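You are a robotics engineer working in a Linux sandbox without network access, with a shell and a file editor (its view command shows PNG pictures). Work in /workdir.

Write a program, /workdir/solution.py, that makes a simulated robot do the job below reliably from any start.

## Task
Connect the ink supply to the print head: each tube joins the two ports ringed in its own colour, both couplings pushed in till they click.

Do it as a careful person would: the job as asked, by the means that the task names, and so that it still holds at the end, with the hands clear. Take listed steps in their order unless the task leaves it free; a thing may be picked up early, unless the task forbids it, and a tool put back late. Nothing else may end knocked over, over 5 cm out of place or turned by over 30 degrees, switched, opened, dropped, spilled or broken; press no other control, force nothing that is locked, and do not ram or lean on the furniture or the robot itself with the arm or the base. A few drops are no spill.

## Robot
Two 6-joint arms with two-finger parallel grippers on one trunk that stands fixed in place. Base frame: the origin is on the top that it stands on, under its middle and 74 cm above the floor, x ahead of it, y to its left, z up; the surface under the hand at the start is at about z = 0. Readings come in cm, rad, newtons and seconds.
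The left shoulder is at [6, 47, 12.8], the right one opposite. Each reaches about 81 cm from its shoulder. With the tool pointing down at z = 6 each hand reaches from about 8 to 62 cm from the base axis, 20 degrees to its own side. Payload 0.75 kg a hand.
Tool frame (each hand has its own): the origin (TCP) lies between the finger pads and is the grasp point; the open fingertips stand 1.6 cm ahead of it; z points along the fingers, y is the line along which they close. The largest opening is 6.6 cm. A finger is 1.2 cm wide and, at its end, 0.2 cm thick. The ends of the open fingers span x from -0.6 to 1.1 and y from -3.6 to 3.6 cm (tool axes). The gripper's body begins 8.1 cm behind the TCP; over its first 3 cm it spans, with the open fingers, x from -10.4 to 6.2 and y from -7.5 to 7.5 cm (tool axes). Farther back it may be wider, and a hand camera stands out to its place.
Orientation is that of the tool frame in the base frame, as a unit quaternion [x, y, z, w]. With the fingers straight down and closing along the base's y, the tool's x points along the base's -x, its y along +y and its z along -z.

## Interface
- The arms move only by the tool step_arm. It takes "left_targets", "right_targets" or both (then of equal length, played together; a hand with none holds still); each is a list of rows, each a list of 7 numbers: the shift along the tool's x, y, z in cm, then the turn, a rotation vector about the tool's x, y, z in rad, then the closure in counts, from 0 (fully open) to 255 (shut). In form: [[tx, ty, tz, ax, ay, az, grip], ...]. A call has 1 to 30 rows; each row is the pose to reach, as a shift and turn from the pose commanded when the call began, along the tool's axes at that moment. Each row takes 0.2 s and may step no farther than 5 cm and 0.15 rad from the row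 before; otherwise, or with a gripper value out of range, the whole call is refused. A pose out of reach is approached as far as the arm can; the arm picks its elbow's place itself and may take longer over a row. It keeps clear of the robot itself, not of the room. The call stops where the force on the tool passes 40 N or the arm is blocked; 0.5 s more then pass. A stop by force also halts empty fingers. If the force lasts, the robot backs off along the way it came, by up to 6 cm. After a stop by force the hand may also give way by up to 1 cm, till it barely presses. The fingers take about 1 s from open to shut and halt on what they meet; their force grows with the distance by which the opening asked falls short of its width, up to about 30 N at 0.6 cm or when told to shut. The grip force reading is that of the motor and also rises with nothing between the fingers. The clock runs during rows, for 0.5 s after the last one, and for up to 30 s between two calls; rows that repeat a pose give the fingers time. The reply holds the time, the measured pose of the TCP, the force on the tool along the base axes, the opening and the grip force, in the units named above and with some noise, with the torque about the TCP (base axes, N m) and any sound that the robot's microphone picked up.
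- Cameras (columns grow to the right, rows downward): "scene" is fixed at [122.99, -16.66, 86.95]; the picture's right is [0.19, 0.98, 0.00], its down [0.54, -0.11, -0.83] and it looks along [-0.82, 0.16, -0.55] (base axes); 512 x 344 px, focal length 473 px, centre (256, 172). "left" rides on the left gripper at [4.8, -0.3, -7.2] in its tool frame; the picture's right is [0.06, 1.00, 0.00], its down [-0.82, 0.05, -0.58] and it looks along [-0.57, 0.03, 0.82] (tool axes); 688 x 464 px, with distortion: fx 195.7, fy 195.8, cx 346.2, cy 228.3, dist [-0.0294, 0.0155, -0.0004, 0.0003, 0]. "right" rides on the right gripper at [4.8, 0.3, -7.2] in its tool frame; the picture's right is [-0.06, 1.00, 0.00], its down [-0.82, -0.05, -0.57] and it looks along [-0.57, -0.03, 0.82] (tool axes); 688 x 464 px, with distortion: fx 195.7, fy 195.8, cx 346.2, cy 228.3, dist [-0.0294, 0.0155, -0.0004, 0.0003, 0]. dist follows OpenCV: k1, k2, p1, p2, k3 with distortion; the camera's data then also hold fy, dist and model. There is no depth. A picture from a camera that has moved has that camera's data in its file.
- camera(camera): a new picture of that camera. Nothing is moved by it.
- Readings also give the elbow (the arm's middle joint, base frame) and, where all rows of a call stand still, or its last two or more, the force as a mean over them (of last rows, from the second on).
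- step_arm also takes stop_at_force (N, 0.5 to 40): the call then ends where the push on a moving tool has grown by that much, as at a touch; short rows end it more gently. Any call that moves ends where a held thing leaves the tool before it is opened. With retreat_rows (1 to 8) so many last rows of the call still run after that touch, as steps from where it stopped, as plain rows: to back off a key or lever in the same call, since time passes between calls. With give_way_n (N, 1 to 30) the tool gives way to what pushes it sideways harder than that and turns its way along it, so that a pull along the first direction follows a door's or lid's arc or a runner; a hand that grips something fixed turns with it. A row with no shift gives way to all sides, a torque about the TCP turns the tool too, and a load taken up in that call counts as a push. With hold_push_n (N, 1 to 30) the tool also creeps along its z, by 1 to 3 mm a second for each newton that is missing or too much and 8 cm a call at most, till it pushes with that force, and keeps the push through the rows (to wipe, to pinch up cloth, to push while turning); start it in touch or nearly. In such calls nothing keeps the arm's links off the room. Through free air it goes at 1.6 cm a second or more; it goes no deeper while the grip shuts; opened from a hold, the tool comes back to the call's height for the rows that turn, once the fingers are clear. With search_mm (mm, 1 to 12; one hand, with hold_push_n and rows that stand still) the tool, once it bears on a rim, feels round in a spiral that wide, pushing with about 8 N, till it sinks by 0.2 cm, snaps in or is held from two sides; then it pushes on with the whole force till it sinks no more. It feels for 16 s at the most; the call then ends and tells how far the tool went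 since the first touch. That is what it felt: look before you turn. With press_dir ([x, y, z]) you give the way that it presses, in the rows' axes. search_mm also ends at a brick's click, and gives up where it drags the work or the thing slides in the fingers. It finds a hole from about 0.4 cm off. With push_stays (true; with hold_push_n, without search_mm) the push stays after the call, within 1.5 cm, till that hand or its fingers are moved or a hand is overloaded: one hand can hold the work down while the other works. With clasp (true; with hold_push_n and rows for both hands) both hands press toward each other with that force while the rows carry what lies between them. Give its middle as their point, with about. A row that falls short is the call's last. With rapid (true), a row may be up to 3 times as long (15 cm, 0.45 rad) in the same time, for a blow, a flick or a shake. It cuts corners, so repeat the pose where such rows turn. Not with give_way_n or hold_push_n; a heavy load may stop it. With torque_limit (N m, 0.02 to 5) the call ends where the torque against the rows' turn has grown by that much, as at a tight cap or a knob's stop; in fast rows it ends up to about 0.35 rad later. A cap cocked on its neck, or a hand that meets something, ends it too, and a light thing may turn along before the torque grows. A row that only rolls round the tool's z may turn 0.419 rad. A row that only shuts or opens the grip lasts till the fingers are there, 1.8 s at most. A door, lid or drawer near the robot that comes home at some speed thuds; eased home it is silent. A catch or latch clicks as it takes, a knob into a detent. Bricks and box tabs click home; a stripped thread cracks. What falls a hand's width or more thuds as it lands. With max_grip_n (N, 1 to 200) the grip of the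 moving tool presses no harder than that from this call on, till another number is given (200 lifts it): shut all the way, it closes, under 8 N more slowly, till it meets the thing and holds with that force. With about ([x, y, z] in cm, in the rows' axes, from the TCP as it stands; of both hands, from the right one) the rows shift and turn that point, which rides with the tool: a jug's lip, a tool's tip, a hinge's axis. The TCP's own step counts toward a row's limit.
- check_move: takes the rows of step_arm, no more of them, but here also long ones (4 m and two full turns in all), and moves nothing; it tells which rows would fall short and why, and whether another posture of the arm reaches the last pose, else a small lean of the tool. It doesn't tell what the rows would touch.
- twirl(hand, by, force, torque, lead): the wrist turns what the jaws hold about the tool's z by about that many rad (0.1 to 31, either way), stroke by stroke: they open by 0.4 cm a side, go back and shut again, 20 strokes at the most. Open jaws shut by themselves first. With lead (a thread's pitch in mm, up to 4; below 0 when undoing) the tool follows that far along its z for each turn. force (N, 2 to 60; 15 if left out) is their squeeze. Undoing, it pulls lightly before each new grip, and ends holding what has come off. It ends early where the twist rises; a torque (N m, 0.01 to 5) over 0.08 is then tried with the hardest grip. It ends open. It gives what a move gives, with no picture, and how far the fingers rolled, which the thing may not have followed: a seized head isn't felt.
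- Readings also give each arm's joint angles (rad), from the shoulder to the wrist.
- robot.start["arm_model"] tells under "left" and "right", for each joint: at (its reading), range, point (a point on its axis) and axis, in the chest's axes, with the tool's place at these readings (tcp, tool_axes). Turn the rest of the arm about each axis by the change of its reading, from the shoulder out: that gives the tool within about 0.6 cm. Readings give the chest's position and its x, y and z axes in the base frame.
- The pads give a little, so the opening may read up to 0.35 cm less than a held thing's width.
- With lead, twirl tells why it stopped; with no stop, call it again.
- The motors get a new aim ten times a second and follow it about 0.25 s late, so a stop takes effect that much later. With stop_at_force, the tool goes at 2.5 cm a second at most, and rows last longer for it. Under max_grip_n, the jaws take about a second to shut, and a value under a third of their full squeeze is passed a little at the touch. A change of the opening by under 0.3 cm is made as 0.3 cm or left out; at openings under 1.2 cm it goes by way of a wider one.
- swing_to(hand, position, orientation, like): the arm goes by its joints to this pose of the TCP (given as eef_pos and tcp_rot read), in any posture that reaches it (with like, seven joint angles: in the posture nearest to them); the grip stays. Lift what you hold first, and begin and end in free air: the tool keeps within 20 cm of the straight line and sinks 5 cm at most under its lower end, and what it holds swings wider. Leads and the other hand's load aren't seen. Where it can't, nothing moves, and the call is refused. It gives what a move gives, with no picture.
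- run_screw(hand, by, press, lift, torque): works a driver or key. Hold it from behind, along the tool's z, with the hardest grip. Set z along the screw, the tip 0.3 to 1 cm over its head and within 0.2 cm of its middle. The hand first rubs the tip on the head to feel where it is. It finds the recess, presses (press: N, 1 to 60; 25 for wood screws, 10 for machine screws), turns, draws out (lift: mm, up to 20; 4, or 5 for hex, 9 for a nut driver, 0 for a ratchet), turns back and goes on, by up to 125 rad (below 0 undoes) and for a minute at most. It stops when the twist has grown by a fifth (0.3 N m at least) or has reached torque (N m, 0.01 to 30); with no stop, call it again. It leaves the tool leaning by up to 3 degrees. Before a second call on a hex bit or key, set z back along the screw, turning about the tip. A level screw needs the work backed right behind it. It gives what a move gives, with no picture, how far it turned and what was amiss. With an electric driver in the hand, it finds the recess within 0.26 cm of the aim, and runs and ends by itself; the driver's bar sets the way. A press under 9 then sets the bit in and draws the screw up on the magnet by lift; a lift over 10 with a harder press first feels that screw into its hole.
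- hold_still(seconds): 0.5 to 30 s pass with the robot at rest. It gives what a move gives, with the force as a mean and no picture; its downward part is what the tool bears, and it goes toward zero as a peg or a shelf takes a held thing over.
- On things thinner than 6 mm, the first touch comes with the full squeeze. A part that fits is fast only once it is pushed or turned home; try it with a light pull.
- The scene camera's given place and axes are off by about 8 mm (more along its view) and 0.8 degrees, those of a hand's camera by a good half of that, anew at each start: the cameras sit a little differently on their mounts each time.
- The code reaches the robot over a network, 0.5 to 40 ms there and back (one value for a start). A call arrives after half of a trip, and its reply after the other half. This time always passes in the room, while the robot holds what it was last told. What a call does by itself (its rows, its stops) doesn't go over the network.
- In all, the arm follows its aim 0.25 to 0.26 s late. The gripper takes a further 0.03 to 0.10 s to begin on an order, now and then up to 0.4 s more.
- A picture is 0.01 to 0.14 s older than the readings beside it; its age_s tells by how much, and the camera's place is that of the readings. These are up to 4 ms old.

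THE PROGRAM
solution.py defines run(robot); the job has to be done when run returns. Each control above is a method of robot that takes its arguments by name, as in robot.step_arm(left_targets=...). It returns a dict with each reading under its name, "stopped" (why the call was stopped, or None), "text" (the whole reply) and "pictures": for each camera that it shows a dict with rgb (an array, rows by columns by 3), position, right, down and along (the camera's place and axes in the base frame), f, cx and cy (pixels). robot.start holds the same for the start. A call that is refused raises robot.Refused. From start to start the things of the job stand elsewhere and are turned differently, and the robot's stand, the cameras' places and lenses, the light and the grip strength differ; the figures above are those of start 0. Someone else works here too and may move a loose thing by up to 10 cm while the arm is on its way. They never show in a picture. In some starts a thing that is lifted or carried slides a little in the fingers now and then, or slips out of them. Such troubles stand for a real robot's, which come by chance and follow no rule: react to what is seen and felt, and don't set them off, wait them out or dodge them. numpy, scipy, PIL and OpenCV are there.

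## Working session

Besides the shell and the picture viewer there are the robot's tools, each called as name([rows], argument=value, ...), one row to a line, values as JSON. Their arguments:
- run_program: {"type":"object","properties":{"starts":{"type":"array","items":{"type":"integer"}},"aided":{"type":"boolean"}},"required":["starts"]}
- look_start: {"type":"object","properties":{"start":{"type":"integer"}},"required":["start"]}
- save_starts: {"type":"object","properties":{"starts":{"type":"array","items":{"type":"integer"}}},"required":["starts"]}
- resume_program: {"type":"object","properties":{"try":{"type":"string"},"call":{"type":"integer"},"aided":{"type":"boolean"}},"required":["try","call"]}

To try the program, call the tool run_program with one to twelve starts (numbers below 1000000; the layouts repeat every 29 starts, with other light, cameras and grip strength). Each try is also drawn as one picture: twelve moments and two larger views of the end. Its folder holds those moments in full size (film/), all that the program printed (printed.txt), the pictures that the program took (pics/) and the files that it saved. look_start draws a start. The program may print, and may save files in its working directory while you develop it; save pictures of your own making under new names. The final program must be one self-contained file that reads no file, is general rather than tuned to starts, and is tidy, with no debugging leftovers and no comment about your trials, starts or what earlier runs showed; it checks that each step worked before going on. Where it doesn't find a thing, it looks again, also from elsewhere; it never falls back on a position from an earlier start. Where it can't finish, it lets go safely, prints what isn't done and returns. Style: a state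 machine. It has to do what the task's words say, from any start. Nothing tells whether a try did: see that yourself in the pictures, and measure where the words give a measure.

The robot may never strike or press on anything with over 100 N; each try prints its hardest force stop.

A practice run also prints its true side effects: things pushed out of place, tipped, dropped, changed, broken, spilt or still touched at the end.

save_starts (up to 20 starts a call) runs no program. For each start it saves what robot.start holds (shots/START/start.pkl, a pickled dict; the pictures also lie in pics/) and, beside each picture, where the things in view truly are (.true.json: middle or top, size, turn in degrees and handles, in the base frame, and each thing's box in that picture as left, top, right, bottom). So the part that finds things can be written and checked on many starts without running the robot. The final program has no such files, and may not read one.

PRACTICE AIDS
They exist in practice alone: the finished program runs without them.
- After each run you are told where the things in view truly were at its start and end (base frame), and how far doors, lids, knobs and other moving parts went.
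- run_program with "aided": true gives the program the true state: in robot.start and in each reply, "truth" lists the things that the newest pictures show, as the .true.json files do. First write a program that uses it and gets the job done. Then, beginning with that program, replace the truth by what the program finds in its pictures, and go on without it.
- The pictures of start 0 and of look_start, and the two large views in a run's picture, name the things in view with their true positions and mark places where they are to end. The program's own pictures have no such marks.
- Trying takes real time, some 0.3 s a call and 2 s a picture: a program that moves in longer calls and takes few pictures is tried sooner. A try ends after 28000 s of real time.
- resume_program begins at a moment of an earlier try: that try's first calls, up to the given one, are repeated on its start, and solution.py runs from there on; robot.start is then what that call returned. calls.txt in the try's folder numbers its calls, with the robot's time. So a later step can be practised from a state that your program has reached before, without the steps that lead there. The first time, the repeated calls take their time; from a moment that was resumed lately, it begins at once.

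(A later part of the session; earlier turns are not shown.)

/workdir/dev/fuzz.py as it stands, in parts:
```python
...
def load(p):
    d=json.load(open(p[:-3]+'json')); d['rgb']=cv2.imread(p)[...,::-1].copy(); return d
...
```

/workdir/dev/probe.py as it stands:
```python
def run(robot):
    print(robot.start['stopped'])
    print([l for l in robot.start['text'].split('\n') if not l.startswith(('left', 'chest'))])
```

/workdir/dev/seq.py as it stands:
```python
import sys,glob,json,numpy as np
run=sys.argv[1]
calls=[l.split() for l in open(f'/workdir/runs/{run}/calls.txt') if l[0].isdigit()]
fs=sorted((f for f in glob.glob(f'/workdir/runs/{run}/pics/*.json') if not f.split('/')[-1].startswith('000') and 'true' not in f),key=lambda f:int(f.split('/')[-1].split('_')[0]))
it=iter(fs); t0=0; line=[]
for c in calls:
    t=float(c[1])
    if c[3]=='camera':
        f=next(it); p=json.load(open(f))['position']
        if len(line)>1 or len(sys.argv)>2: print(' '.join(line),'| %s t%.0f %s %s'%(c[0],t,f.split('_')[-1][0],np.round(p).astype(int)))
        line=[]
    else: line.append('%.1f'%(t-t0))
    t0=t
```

View /workdir/v/e1.png

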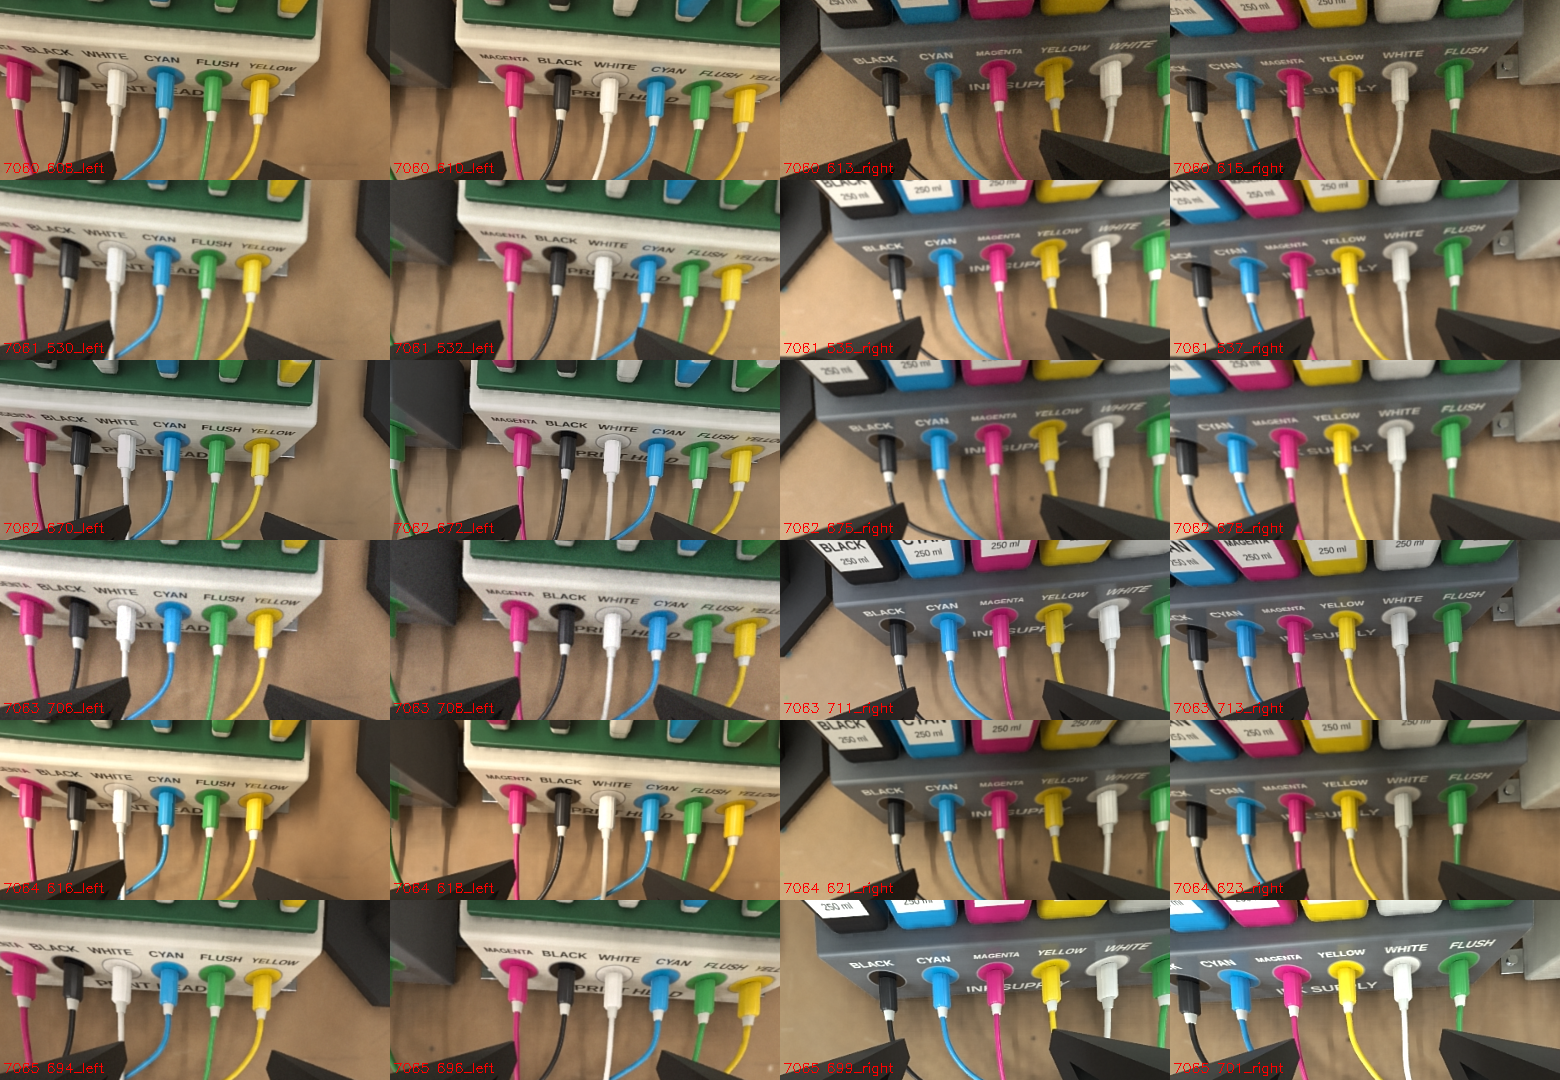

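View /workdir/v/e2.png

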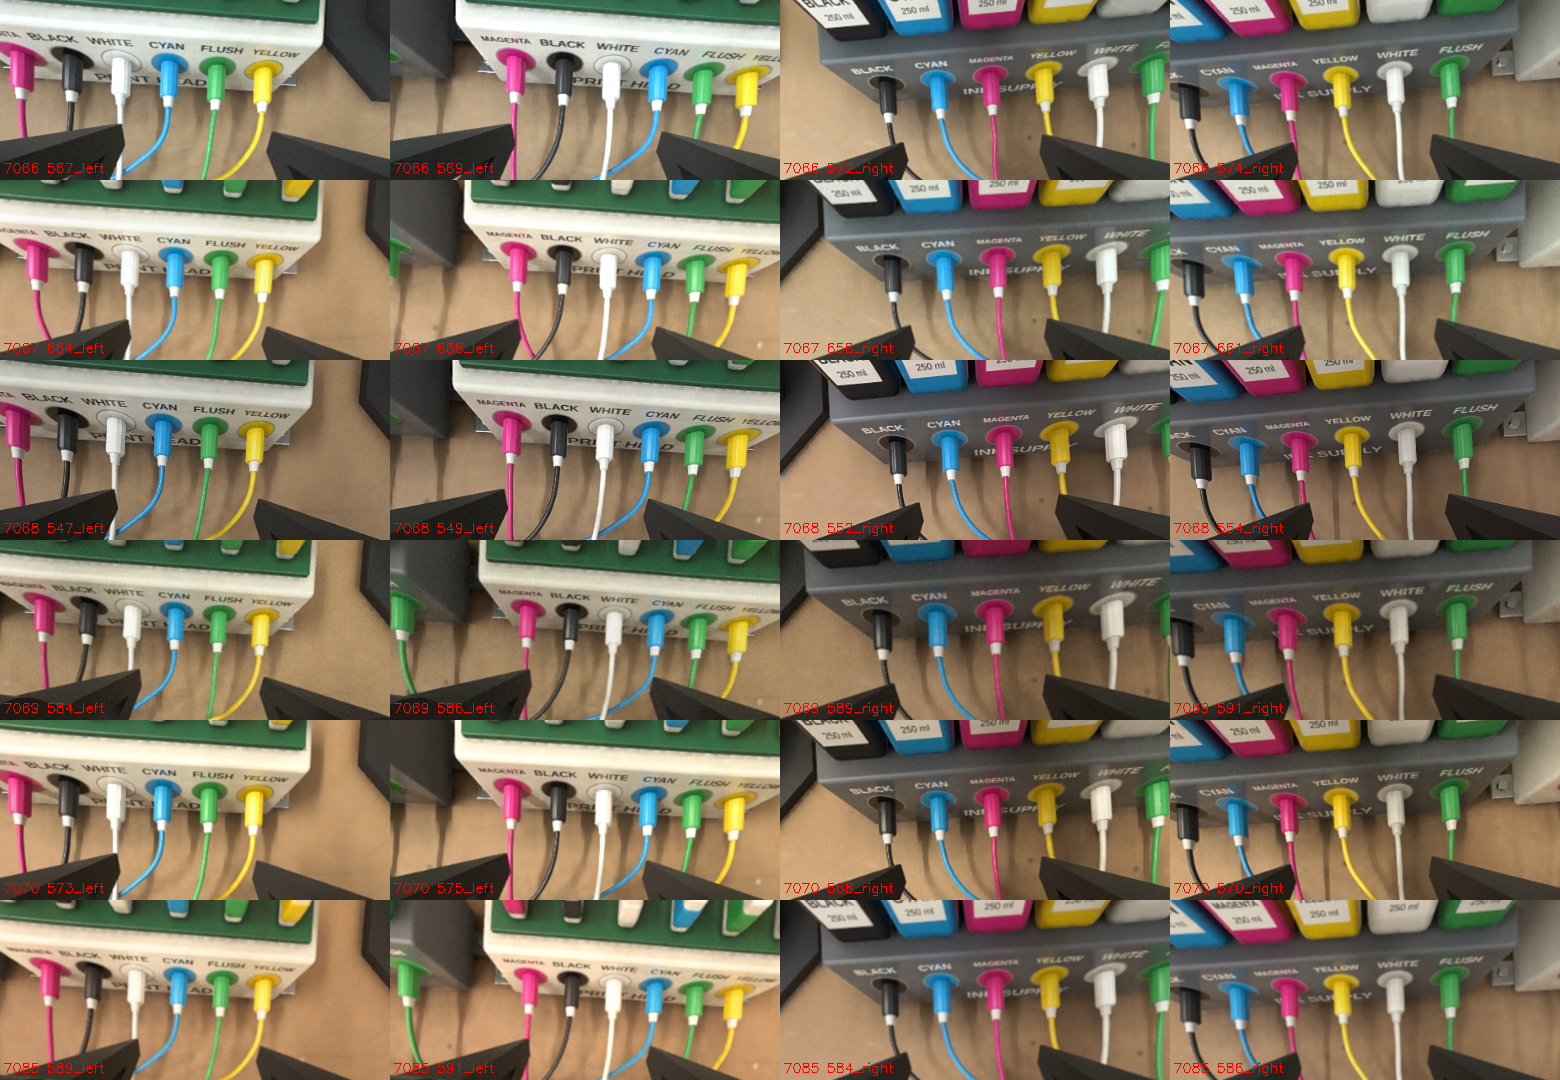

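```bash
cd /workdir; sed -n 171,192p runs/062_start7069/calls.txt | paste -sd' '; python3 - <<'E'
import glob,json,os
for r in sorted(glob.glob('runs/062_start*')):
    fs=sorted((f for f in glob.glob(r+'/pics/*.json') if not os.path.basename(f).startswith('000') and 'true' not in f),key=lambda f:int(os.path.basename(f).split('_')[0]))
    calls=[l.split() for l in open(r+'/calls.txt') if 'camera' in l]
    s=''
    for c,f in zip(calls,fs):
        if float(c[1])<85: continue
        p=json.load(open(f))['position']
        s+= 'G' if p[2]<11.8 else 'P' if p[2]<14.4 and p[0]<23.5 and abs(p[1])<31 else 'h' if p[2]<18 else 'C' if p[2]<23 else '.'
    import re
    print(r[-4:],re.sub(r'\.+','.',s))
E
cp dev/probe.py solution.py
```

```text
171 231.2 s camera 172 233.0 s step_arm 173 233.0 s camera 174 237.2 s step_arm 175 237.2 s camera 176 239.8 s step_arm 177 239.8 s camera 178 241.8 s step_arm 179 241.8 s camera 180 243.3 s step_arm 181 245.1 s step_arm 182 246.2 s step_arm 183 247.1 s step_arm 184 247.8 s step_arm 185 249.4 s step_arm 186 250.7 s step_arm 187 251.8 s step_arm 188 252.8 s step_arm 189 253.9 s step_arm 190 258.2 s step_arm 191 258.2 s camera 192 259.9 s step_arm
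7060 .h.h.h.h.h.hGP.hGP.hGP.hhh.hGP.hh.hGh.hGP.hGP.hGP.hGP.hGh.hGh.hh.hGPCCCC
7061 .h.h.h.hGP.hGP.hh.hGP.hGP.hh.hGP.hGP.hGP.hGP.hGP.hGP.hGP.hGPCCCC
7062 .h.h.h.h.h.h.h.hh.h.h.hGP.h.hGP.hGP.hGP.hGP.hGP.hGP.hh.hh.hGGP.hGP.hh.hGP.hGP.hGPCCCC
7063 .h.h.h.h.hh.h.h.hGP.hhh.hhh.h.h.hGP.hGP.hh.hGP.hGP.hGP.hh.hGP.hGP.hGP.hGP.hh.hGP.hh.hGPCCCC
7064 .h.h.h.h.h.hGP.hhh.hh.hGP.hGP.hGP.hGP.hGP.hh.hGP.hGP.hh.hGP.hGP.hGP.hGPCCCC
7065 .h.h.h.h.hGP.hGP.hGP.hGP.hh.hh.hGP.hGP.hGP.hGP.hh.hGP.hGPP.hGP.hGP.hGPP.hGPCCCC
7066 .h.h.h.hGP.hGP.hh.hh.hGP.hGP.hGP.hGP.hGP.hGP.hGP.hGP.hGP.hh.hGPCCCC
7067 .h.h.P.hh.h.h.hGP.hhh.hh.hGP.hGP.h.hGP.hGP.hhh.hGP.hGP.hGP.hGP.hGP.hGP.hh.hGPCCCC
7068 .h.h.h.h.hGP.h.hGP.hGP.hGP.hGP.hGP.hGP.hGP.hGP.hGP.hGP.hGPCCCC
7069 .h.h.h.h.hGP.hhh.hh.hGP.hGP.hGP.hGP.hGP.hGP.hh.hGP.hGP.hGP.hGP.hGPCCCC
7070 .h.h.h.h.hGP.h.hh.hGP.hGP.hGP.hGP.hGP.hGP.hGP.hGP.hGP.hGP.hGPCCCC
7085 .h.h.h.hGP.hh.hh.hGP.hGP.hh.hGP.hGP.hGP.hGP.hGP.hh.hGP.hGP.hGP.hGPCCCC
```

```bash
cd /workdir; cp solution.py /tmp/probe_backup.py; cp final_062.py solution.py; cmp final_062.py solution.py && echo same; python3 -m py_compile solution.py && echo compiles; wc -l solution.py; grep -n "dbg\|open(\|truth\|imwrite\|pickle" solution.py | head
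```

```text
same
compiles
1782 solution.py
```

```bash
cd /workdir; ls; ls dev | head -80; sed -n 1,60p dev/probe.py
```

```text
__pycache__
build.sh
dev
final_034.py
final_036.py
final_044.py
final_050.py
final_062.py
pics
runs
shots
solution.py
src
src_017
src_018
src_019
src_023b
src_026
src_029
src_030
src_031
src_032
src_033
src_034
src_036
src_044
src_050
src_062
start0
v
am11.py
an1.py
an2.py
an3.py
an4.py
an5.py
base.py
base2.py
checks.pkl
e1.py
e2.py
e3.py
e4.py
e5.py
ed.py
ends.py
fs.py
fuzz.py
held.py
held0.pkl
held1.pkl
heldset.py
hook.py
hs.py
inject.py
kin.py
lay.py
mont.py
notes.py
nt.sh
odd.sh
off.py
pp.py
pq.py
probe.py
probe2.py
pv.py
scn.py
scn2.py
seat.py
seq.py
sheet.py
sounds.py
t1.py
t10.py
t11.py
t12.py
t13.py
t14.py
t15.py
t16.py
t17.py
t18.py
t19.py
t2.py
t20.py
t21.py
t22.py
t23.py
t24.py
t3.py
t30.py
t31.py
t4.py
t5.py
t6.py
t7.py
t8.py
t9.py
top.py
tri.py
vis.py
x1.py
x2.py
x3.py
x_7022.py
x_nodefer.py
x_pinch.py
x_pull.py
x_res.py
def run(robot):
    print(robot.start['stopped'])
    print([l for l in robot.start['text'].split('\n') if not l.startswith(('left', 'chest'))])
```

```bash
cd /workdir; cat dev/sheet.py | head -40; python3 dev/seq.py 062_start7060 | head -80; ls runs/062_start7060; sed -n 175,190p runs/062_start7069/calls.txt | cut -c1-250
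```

```text
import sys,glob,json,cv2,numpy as np
# sheet.py run t0 t1 cols scale [maxz] : hand pictures of a run between two times
run,t0,t1,cols,sc=sys.argv[1],float(sys.argv[2]),float(sys.argv[3]),int(sys.argv[4]),float(sys.argv[5]); mz=float(sys.argv[6]) if len(sys.argv)>6 else 99
calls=[l.split() for l in open(f'/workdir/runs/{run}/calls.txt') if 'camera' in l]
fs=sorted((f for f in glob.glob(f'/workdir/runs/{run}/pics/*.png') if not f.split('/')[-1].startswith('000')),key=lambda f:int(f.split('/')[-1].split('_')[0]))
T=[]
for c,f in zip(calls,fs):
    t=float(c[1]); p=json.load(open(f[:-3]+'json'))['position']
    if t0<=t<=t1 and p[2]<mz:
        im=cv2.resize(cv2.imread(f)[:340,110:580],None,fx=sc,fy=sc,interpolation=cv2.INTER_AREA)
        cv2.putText(im,'%s t%.0f %s'%(c[0],t,np.round(p).astype(int)),(3,12),0,0.4,(0,0,255),1); T.append(im)
print(len(T))
while len(T)%cols: T.append(T[0]*0)
cv2.imwrite('/workdir/v/m.png',np.vstack([np.hstack(T[i:i+cols]) for i in range(0,len(T),cols)]))
2.4 1.9 | 3 t4 l [33 16 26]
1.9 1.0 | 6 t7 l [34  7 24]
4.0 1.1 2.3 1.1 1.3 1.1 2.5 1.1 4.1 2.4 | 35 t49 r [ 33 -16  25]
4.0 1.1 1.6 1.1 1.6 1.1 1.6 1.1 4.4 | 65 t88 r [ 35 -23  28]
1.5 1.1 1.3 0.7 1.3 1.7 1.1 1.0 1.1 3.9 | 80 t108 r [ 35 -23  28]
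1.6 1.1 1.3 0.7 1.5 1.7 1.1 0.9 1.1 4.6 | 99 t134 r [ 35 -23  28]
1.5 1.1 1.3 0.7 1.3 2.3 1.1 0.9 1.1 5.0 | 118 t159 r [ 35 -23  28]
2.3 1.9 | 123 t166 l [34 24 28]
1.5 1.1 1.3 0.7 1.3 1.7 1.1 1.4 1.1 4.1 | 138 t187 l [34 24 28]
1.5 1.1 1.3 0.7 1.3 2.2 1.1 1.7 1.1 4.6 | 161 t216 l [35 24 28]
1.4 1.9 1.1 0.7 | 174 t231 l [28 28 10]
1.4 4.1 1.1 | 178 t237 l [21  5 14]
1.2 1.1 1.2 1.1 1.1 1.1 1.1 1.2 0.9 1.7 1.3 3.0 1.9 | 192 t255 r [ 35 -23  28]
1.4 1.9 1.1 0.7 | 201 t266 r [ 29 -30  10]
1.4 4.2 1.1 | 205 t273 r [ 22 -18  14]
1.1 1.1 1.1 1.3 1.1 1.1 1.1 0.9 0.9 1.5 1.7 | 217 t286 r [ 35 -23  28]
1.5 2.3 1.1 0.7 | 226 t298 r [ 26 -28  10]
1.4 4.4 1.2 | 230 t304 r [ 22 -10  14]
1.1 1.1 1.1 1.1 1.2 1.1 1.1 0.9 0.9 1.3 2.7 1.9 | 243 t320 l [34 24 28]
1.4 1.6 1.1 0.7 0.9 1.2 2.5 | 255 t336 l [32 34 16]
1.6 1.7 1.1 1.3 0.7 1.3 1.3 1.2 0.9 1.1 4.3 | 269 t354 l [34 23 28]
1.4 2.1 1.1 0.7 | 278 t365 l [29 24 10]
1.4 3.9 1.2 | 282 t372 l [21 13 14]
1.1 1.1 1.1 1.1 1.1 1.1 1.2 1.1 0.9 1.3 1.3 2.5 1.9 | 296 t389 r [ 35 -23  28]
1.5 1.2 1.3 0.7 1.3 1.5 1.1 0.9 1.1 3.8 | 313 t411 r [ 35 -23  28]
1.4 2.5 1.1 0.7 | 322 t423 r [ 28 -26  10]
1.4 3.8 1.1 | 326 t429 r [ 22 -23  14]
1.1 1.1 1.1 1.1 2.4 1.0 1.2 1.1 1.1 1.1 1.5 0.9 0.9 1.3 2.2 1.9 | 343 t450 l [34 24 28]
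1.2 2.0 1.1 0.8 | 352 t461 l [28 20 10]
1.6 3.9 1.1 | 356 t468 l [21 17 14]
1.2 1.1 1.1 1.1 2.4 1.1 1.1 1.1 1.1 0.9 1.3 1.3 2.4 1.9 | 371 t487 r [ 35 -23  28]
1.4 2.3 1.1 0.7 | 380 t498 r [ 31 -26  10]
1.4 4.0 1.1 | 384 t505 r [22 -5 14]
1.1 1.1 1.1 1.1 1.1 1.2 1.1 0.9 0.9 1.3 2.9 2.0 | 397 t520 l [34 24 28]
1.4 1.9 1.1 0.7 | 406 t531 l [32 28 10]
1.4 4.0 1.1 | 410 t538 l [21 20 14]
1.1 1.1 1.1 1.2 1.1 1.1 1.1 1.1 0.9 1.3 1.4 1.7 | 423 t552 l [34 24 28]
1.4 1.9 1.1 0.7 | 432 t563 l [37 24 11]
1.7 3.7 1.1 | 436 t570 l [21  9 14]
1.1 1.1 1.2 1.1 1.1 1.1 1.1 1.1 0.9 0.9 1.3 2.7 2.0 | 450 t586 r [ 35 -23  28]
1.4 2.4 1.1 0.7 | 459 t597 r [ 35 -30  10]
1.4 3.5 1.2 | 463 t603 r [ 21 -27  14]
1.1 1.1 1.1 1.1 1.1 2.3 1.2 2.3 1.1 1.1 1.1 1.1 1.1 1.6 0.9 0.9 1.3 2.1 | 482 t627 r [ 35 -23  28]
1.1 2.0 1.2 0.7 | 491 t638 r [ 41 -22  10]
1.6 3.7 1.1 | 495 t644 r [ 22 -14  15]
1.2 1.1 1.1 1.1 1.1 1.1 1.1 1.0 0.9 1.3 2.5 1.9 | 508 t660 l [34 24 28]
1.3 1.0 1.1 0.7 0.9 1.1 2.4 | 520 t675 l [44 31 16]
1.5 1.1 1.7 0.7 1.3 1.7 1.2 0.9 1.1 3.9 | 531 t690 l [34 24 28]
1.5 2.2 1.1 0.7 | 540 t701 l [37 24 10]
1.6 3.8 1.1 | 544 t707 l [21 24 14]
1.1 1.1 1.1 1.2 1.1 1.1 1.1 1.1 0.9 1.3 1.4 1.3 | 557 t721 l [25 19 21]
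2.6 2.1 | 562 t727 r [ 25 -20  21]
calls.txt
film
film.png
pics
printed.txt
solution.py
175 237.2 s camera
176 239.8 s step_arm
177 239.8 s camera
178 241.8 s step_arm
179 241.8 s camera
180 243.3 s step_arm
181 245.1 s step_arm
182 246.2 s step_arm
183 247.1 s step_arm
184 247.8 s step_arm
185 249.4 s step_arm
186 250.7 s step_arm
187 251.8 s step_arm
188 252.8 s step_arm
189 253.9 s step_arm
190 258.2 s step_arm
```

```bash
cd /workdir; cp dev/probe.py solution.py
```

```text
(no output)
```

resume_program(try="062_start7069", call=183, aided=true)

```text
start 7069: the program ran to its end; ended at 247 s after 0 calls; force stops 1, the hardest at 42 N; side effects: il white tube is still touched; picture: runs/063_start7069/film.png
truly, at the start (base frame, cm): yellow ink tube middle [44.0, -1.0, 0.3]; yellow coupling middle [43.8, -27.3, 0.7], turned 180.0 degrees; yellow coupling middle [44.4, 25.3, 0.7], turned -1.0 degrees; black ink tube middle [40.1, -2.5, 0.4]; black coupling middle [37.4, -27.8, 0.7], turned 157.0 degrees; black coupling middle [35.3, 22.9, 0.7], turned 16.0 degrees; green ink tube middle [34.9, 4.8, 0.3]; green coupling middle [37.7, -19.5, 0.7], turned 33.0 degrees; green coupling middle [39.3, 30.1, 0.7], turned 0.0 degrees; pink ink tube middle [30.7, -2.0, 0.3]; pink coupling middle [33.2, -28.1, 0.7], turned 7.0 degrees; pink coupling middle [29.7, 24.2, 0.7], turned -177.0 degrees; white ink tube middle [20.5, 8.0, 0.3]; white coupling middle [23.6, -17.8, 0.7], turned 112.0 degrees; white coupling middle [20.3, 34.3, 0.7], turned 1.0 degrees; blue ink tube middle [22.3, -6.6, 0.3]
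truly, at the end (base frame, cm): yellow ink tube middle [44.0, -1.0, 0.3]; yellow coupling middle [43.8, -27.3, 0.7], turned 180.0 degrees; yellow coupling middle [44.4, 25.3, 0.7], turned -1.0 degrees; black ink tube middle [40.1, -2.5, 0.4]; black coupling middle [37.4, -27.8, 0.7], turned 157.0 degrees; black coupling middle [35.3, 22.9, 0.7], turned 16.0 degrees; green ink tube middle [34.9, 4.8, 0.3]; green coupling middle [37.7, -19.5, 0.7], turned 33.0 degrees; green coupling middle [39.3, 30.1, 0.7], turned 0.0 degrees; pink ink tube middle [30.7, -2.0, 0.3]; pink coupling middle [33.2, -28.1, 0.7], turned 8.0 degrees; pink coupling middle [29.8, 24.2, 0.7], turned -177.0 degrees; white ink tube middle [28.8, -4.2, 1.2]; white coupling middle [28.6, -29.5, 0.7], turned 177.0 degrees; white coupling middle [17.2, 13.1, 4.0], turned -100.0 degrees; blue ink tube middle [25.3, -1.3, 0.3]
stopped in row 1 (right hand): the force on the tool passed its limit at 42 N (the readings are from after the stop); the commanded pose is now the measured one
['time: 247.1', 'right_eef_pos: [28.44, -24.5, 1.56]', 'right_tcp_rot: [-0.681, 0.732, 0.019, 0.011]', 'right_contact_force: [2.0, 2.8, 3.6]', 'right_mean force: [-9.99, -9.95, 33.28]', 'right_wrist_torque: [-0.24, 0.03, 0.07]', 'right_opening: 0.24', 'right_grip_force: 33.1', 'right_joint angles: [0.763, 0.115, 0.0, 2.204, 0.051, 0.801, -0.77]', 'right_elbow: [12.78, -40.49, 41.88]', "right joints allow a turn about the tool's z of: [3.84, -2.269]", 'stops so far: 1, the hardest at 42 N', 'stopped in row 1 (right hand): the force on the tool passed its limit at 42 N (the readings are from after the stop); the commanded pose is now the measured one']
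```

```bash
cd /workdir; cp final_062.py solution.py; cmp final_062.py solution.py && echo restored
```

```text
restored
```

View /workdir/runs/063_start7069/film.png

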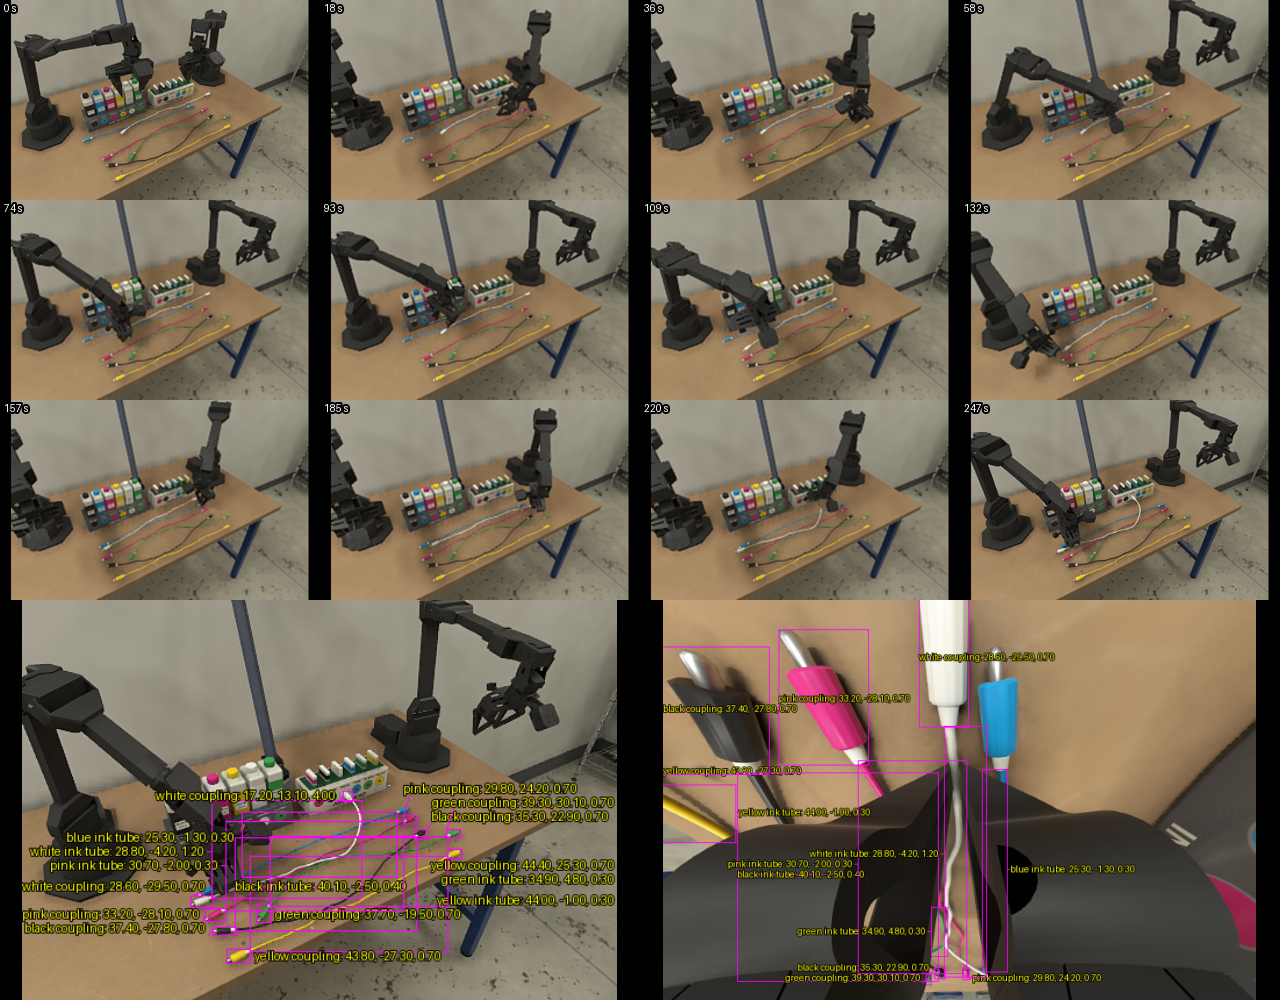

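```bash
cd /workdir; python3 dev/sheet.py 062_start7060 225 240 2 1.0; cp v/m.png v/m1.png; python3 dev/sheet.py 062_start7060 318 375 3 0.9; cp v/m.png v/m2.png; python3 dev/sheet.py 062_start7060 655 710 3 0.9; cp v/m.png v/m3.png; ls src; wc -l src/*
```

```text
3
10
9
a_head.py
b_arm.py
c_cam.py
d_row.py
e_map.py
f_room.py
g_job.py
  125 src/a_head.py
  156 src/b_arm.py
  100 src/c_cam.py
  247 src/d_row.py
  225 src/e_map.py
  114 src/f_room.py
  846 src/g_job.py
 1813 total
```

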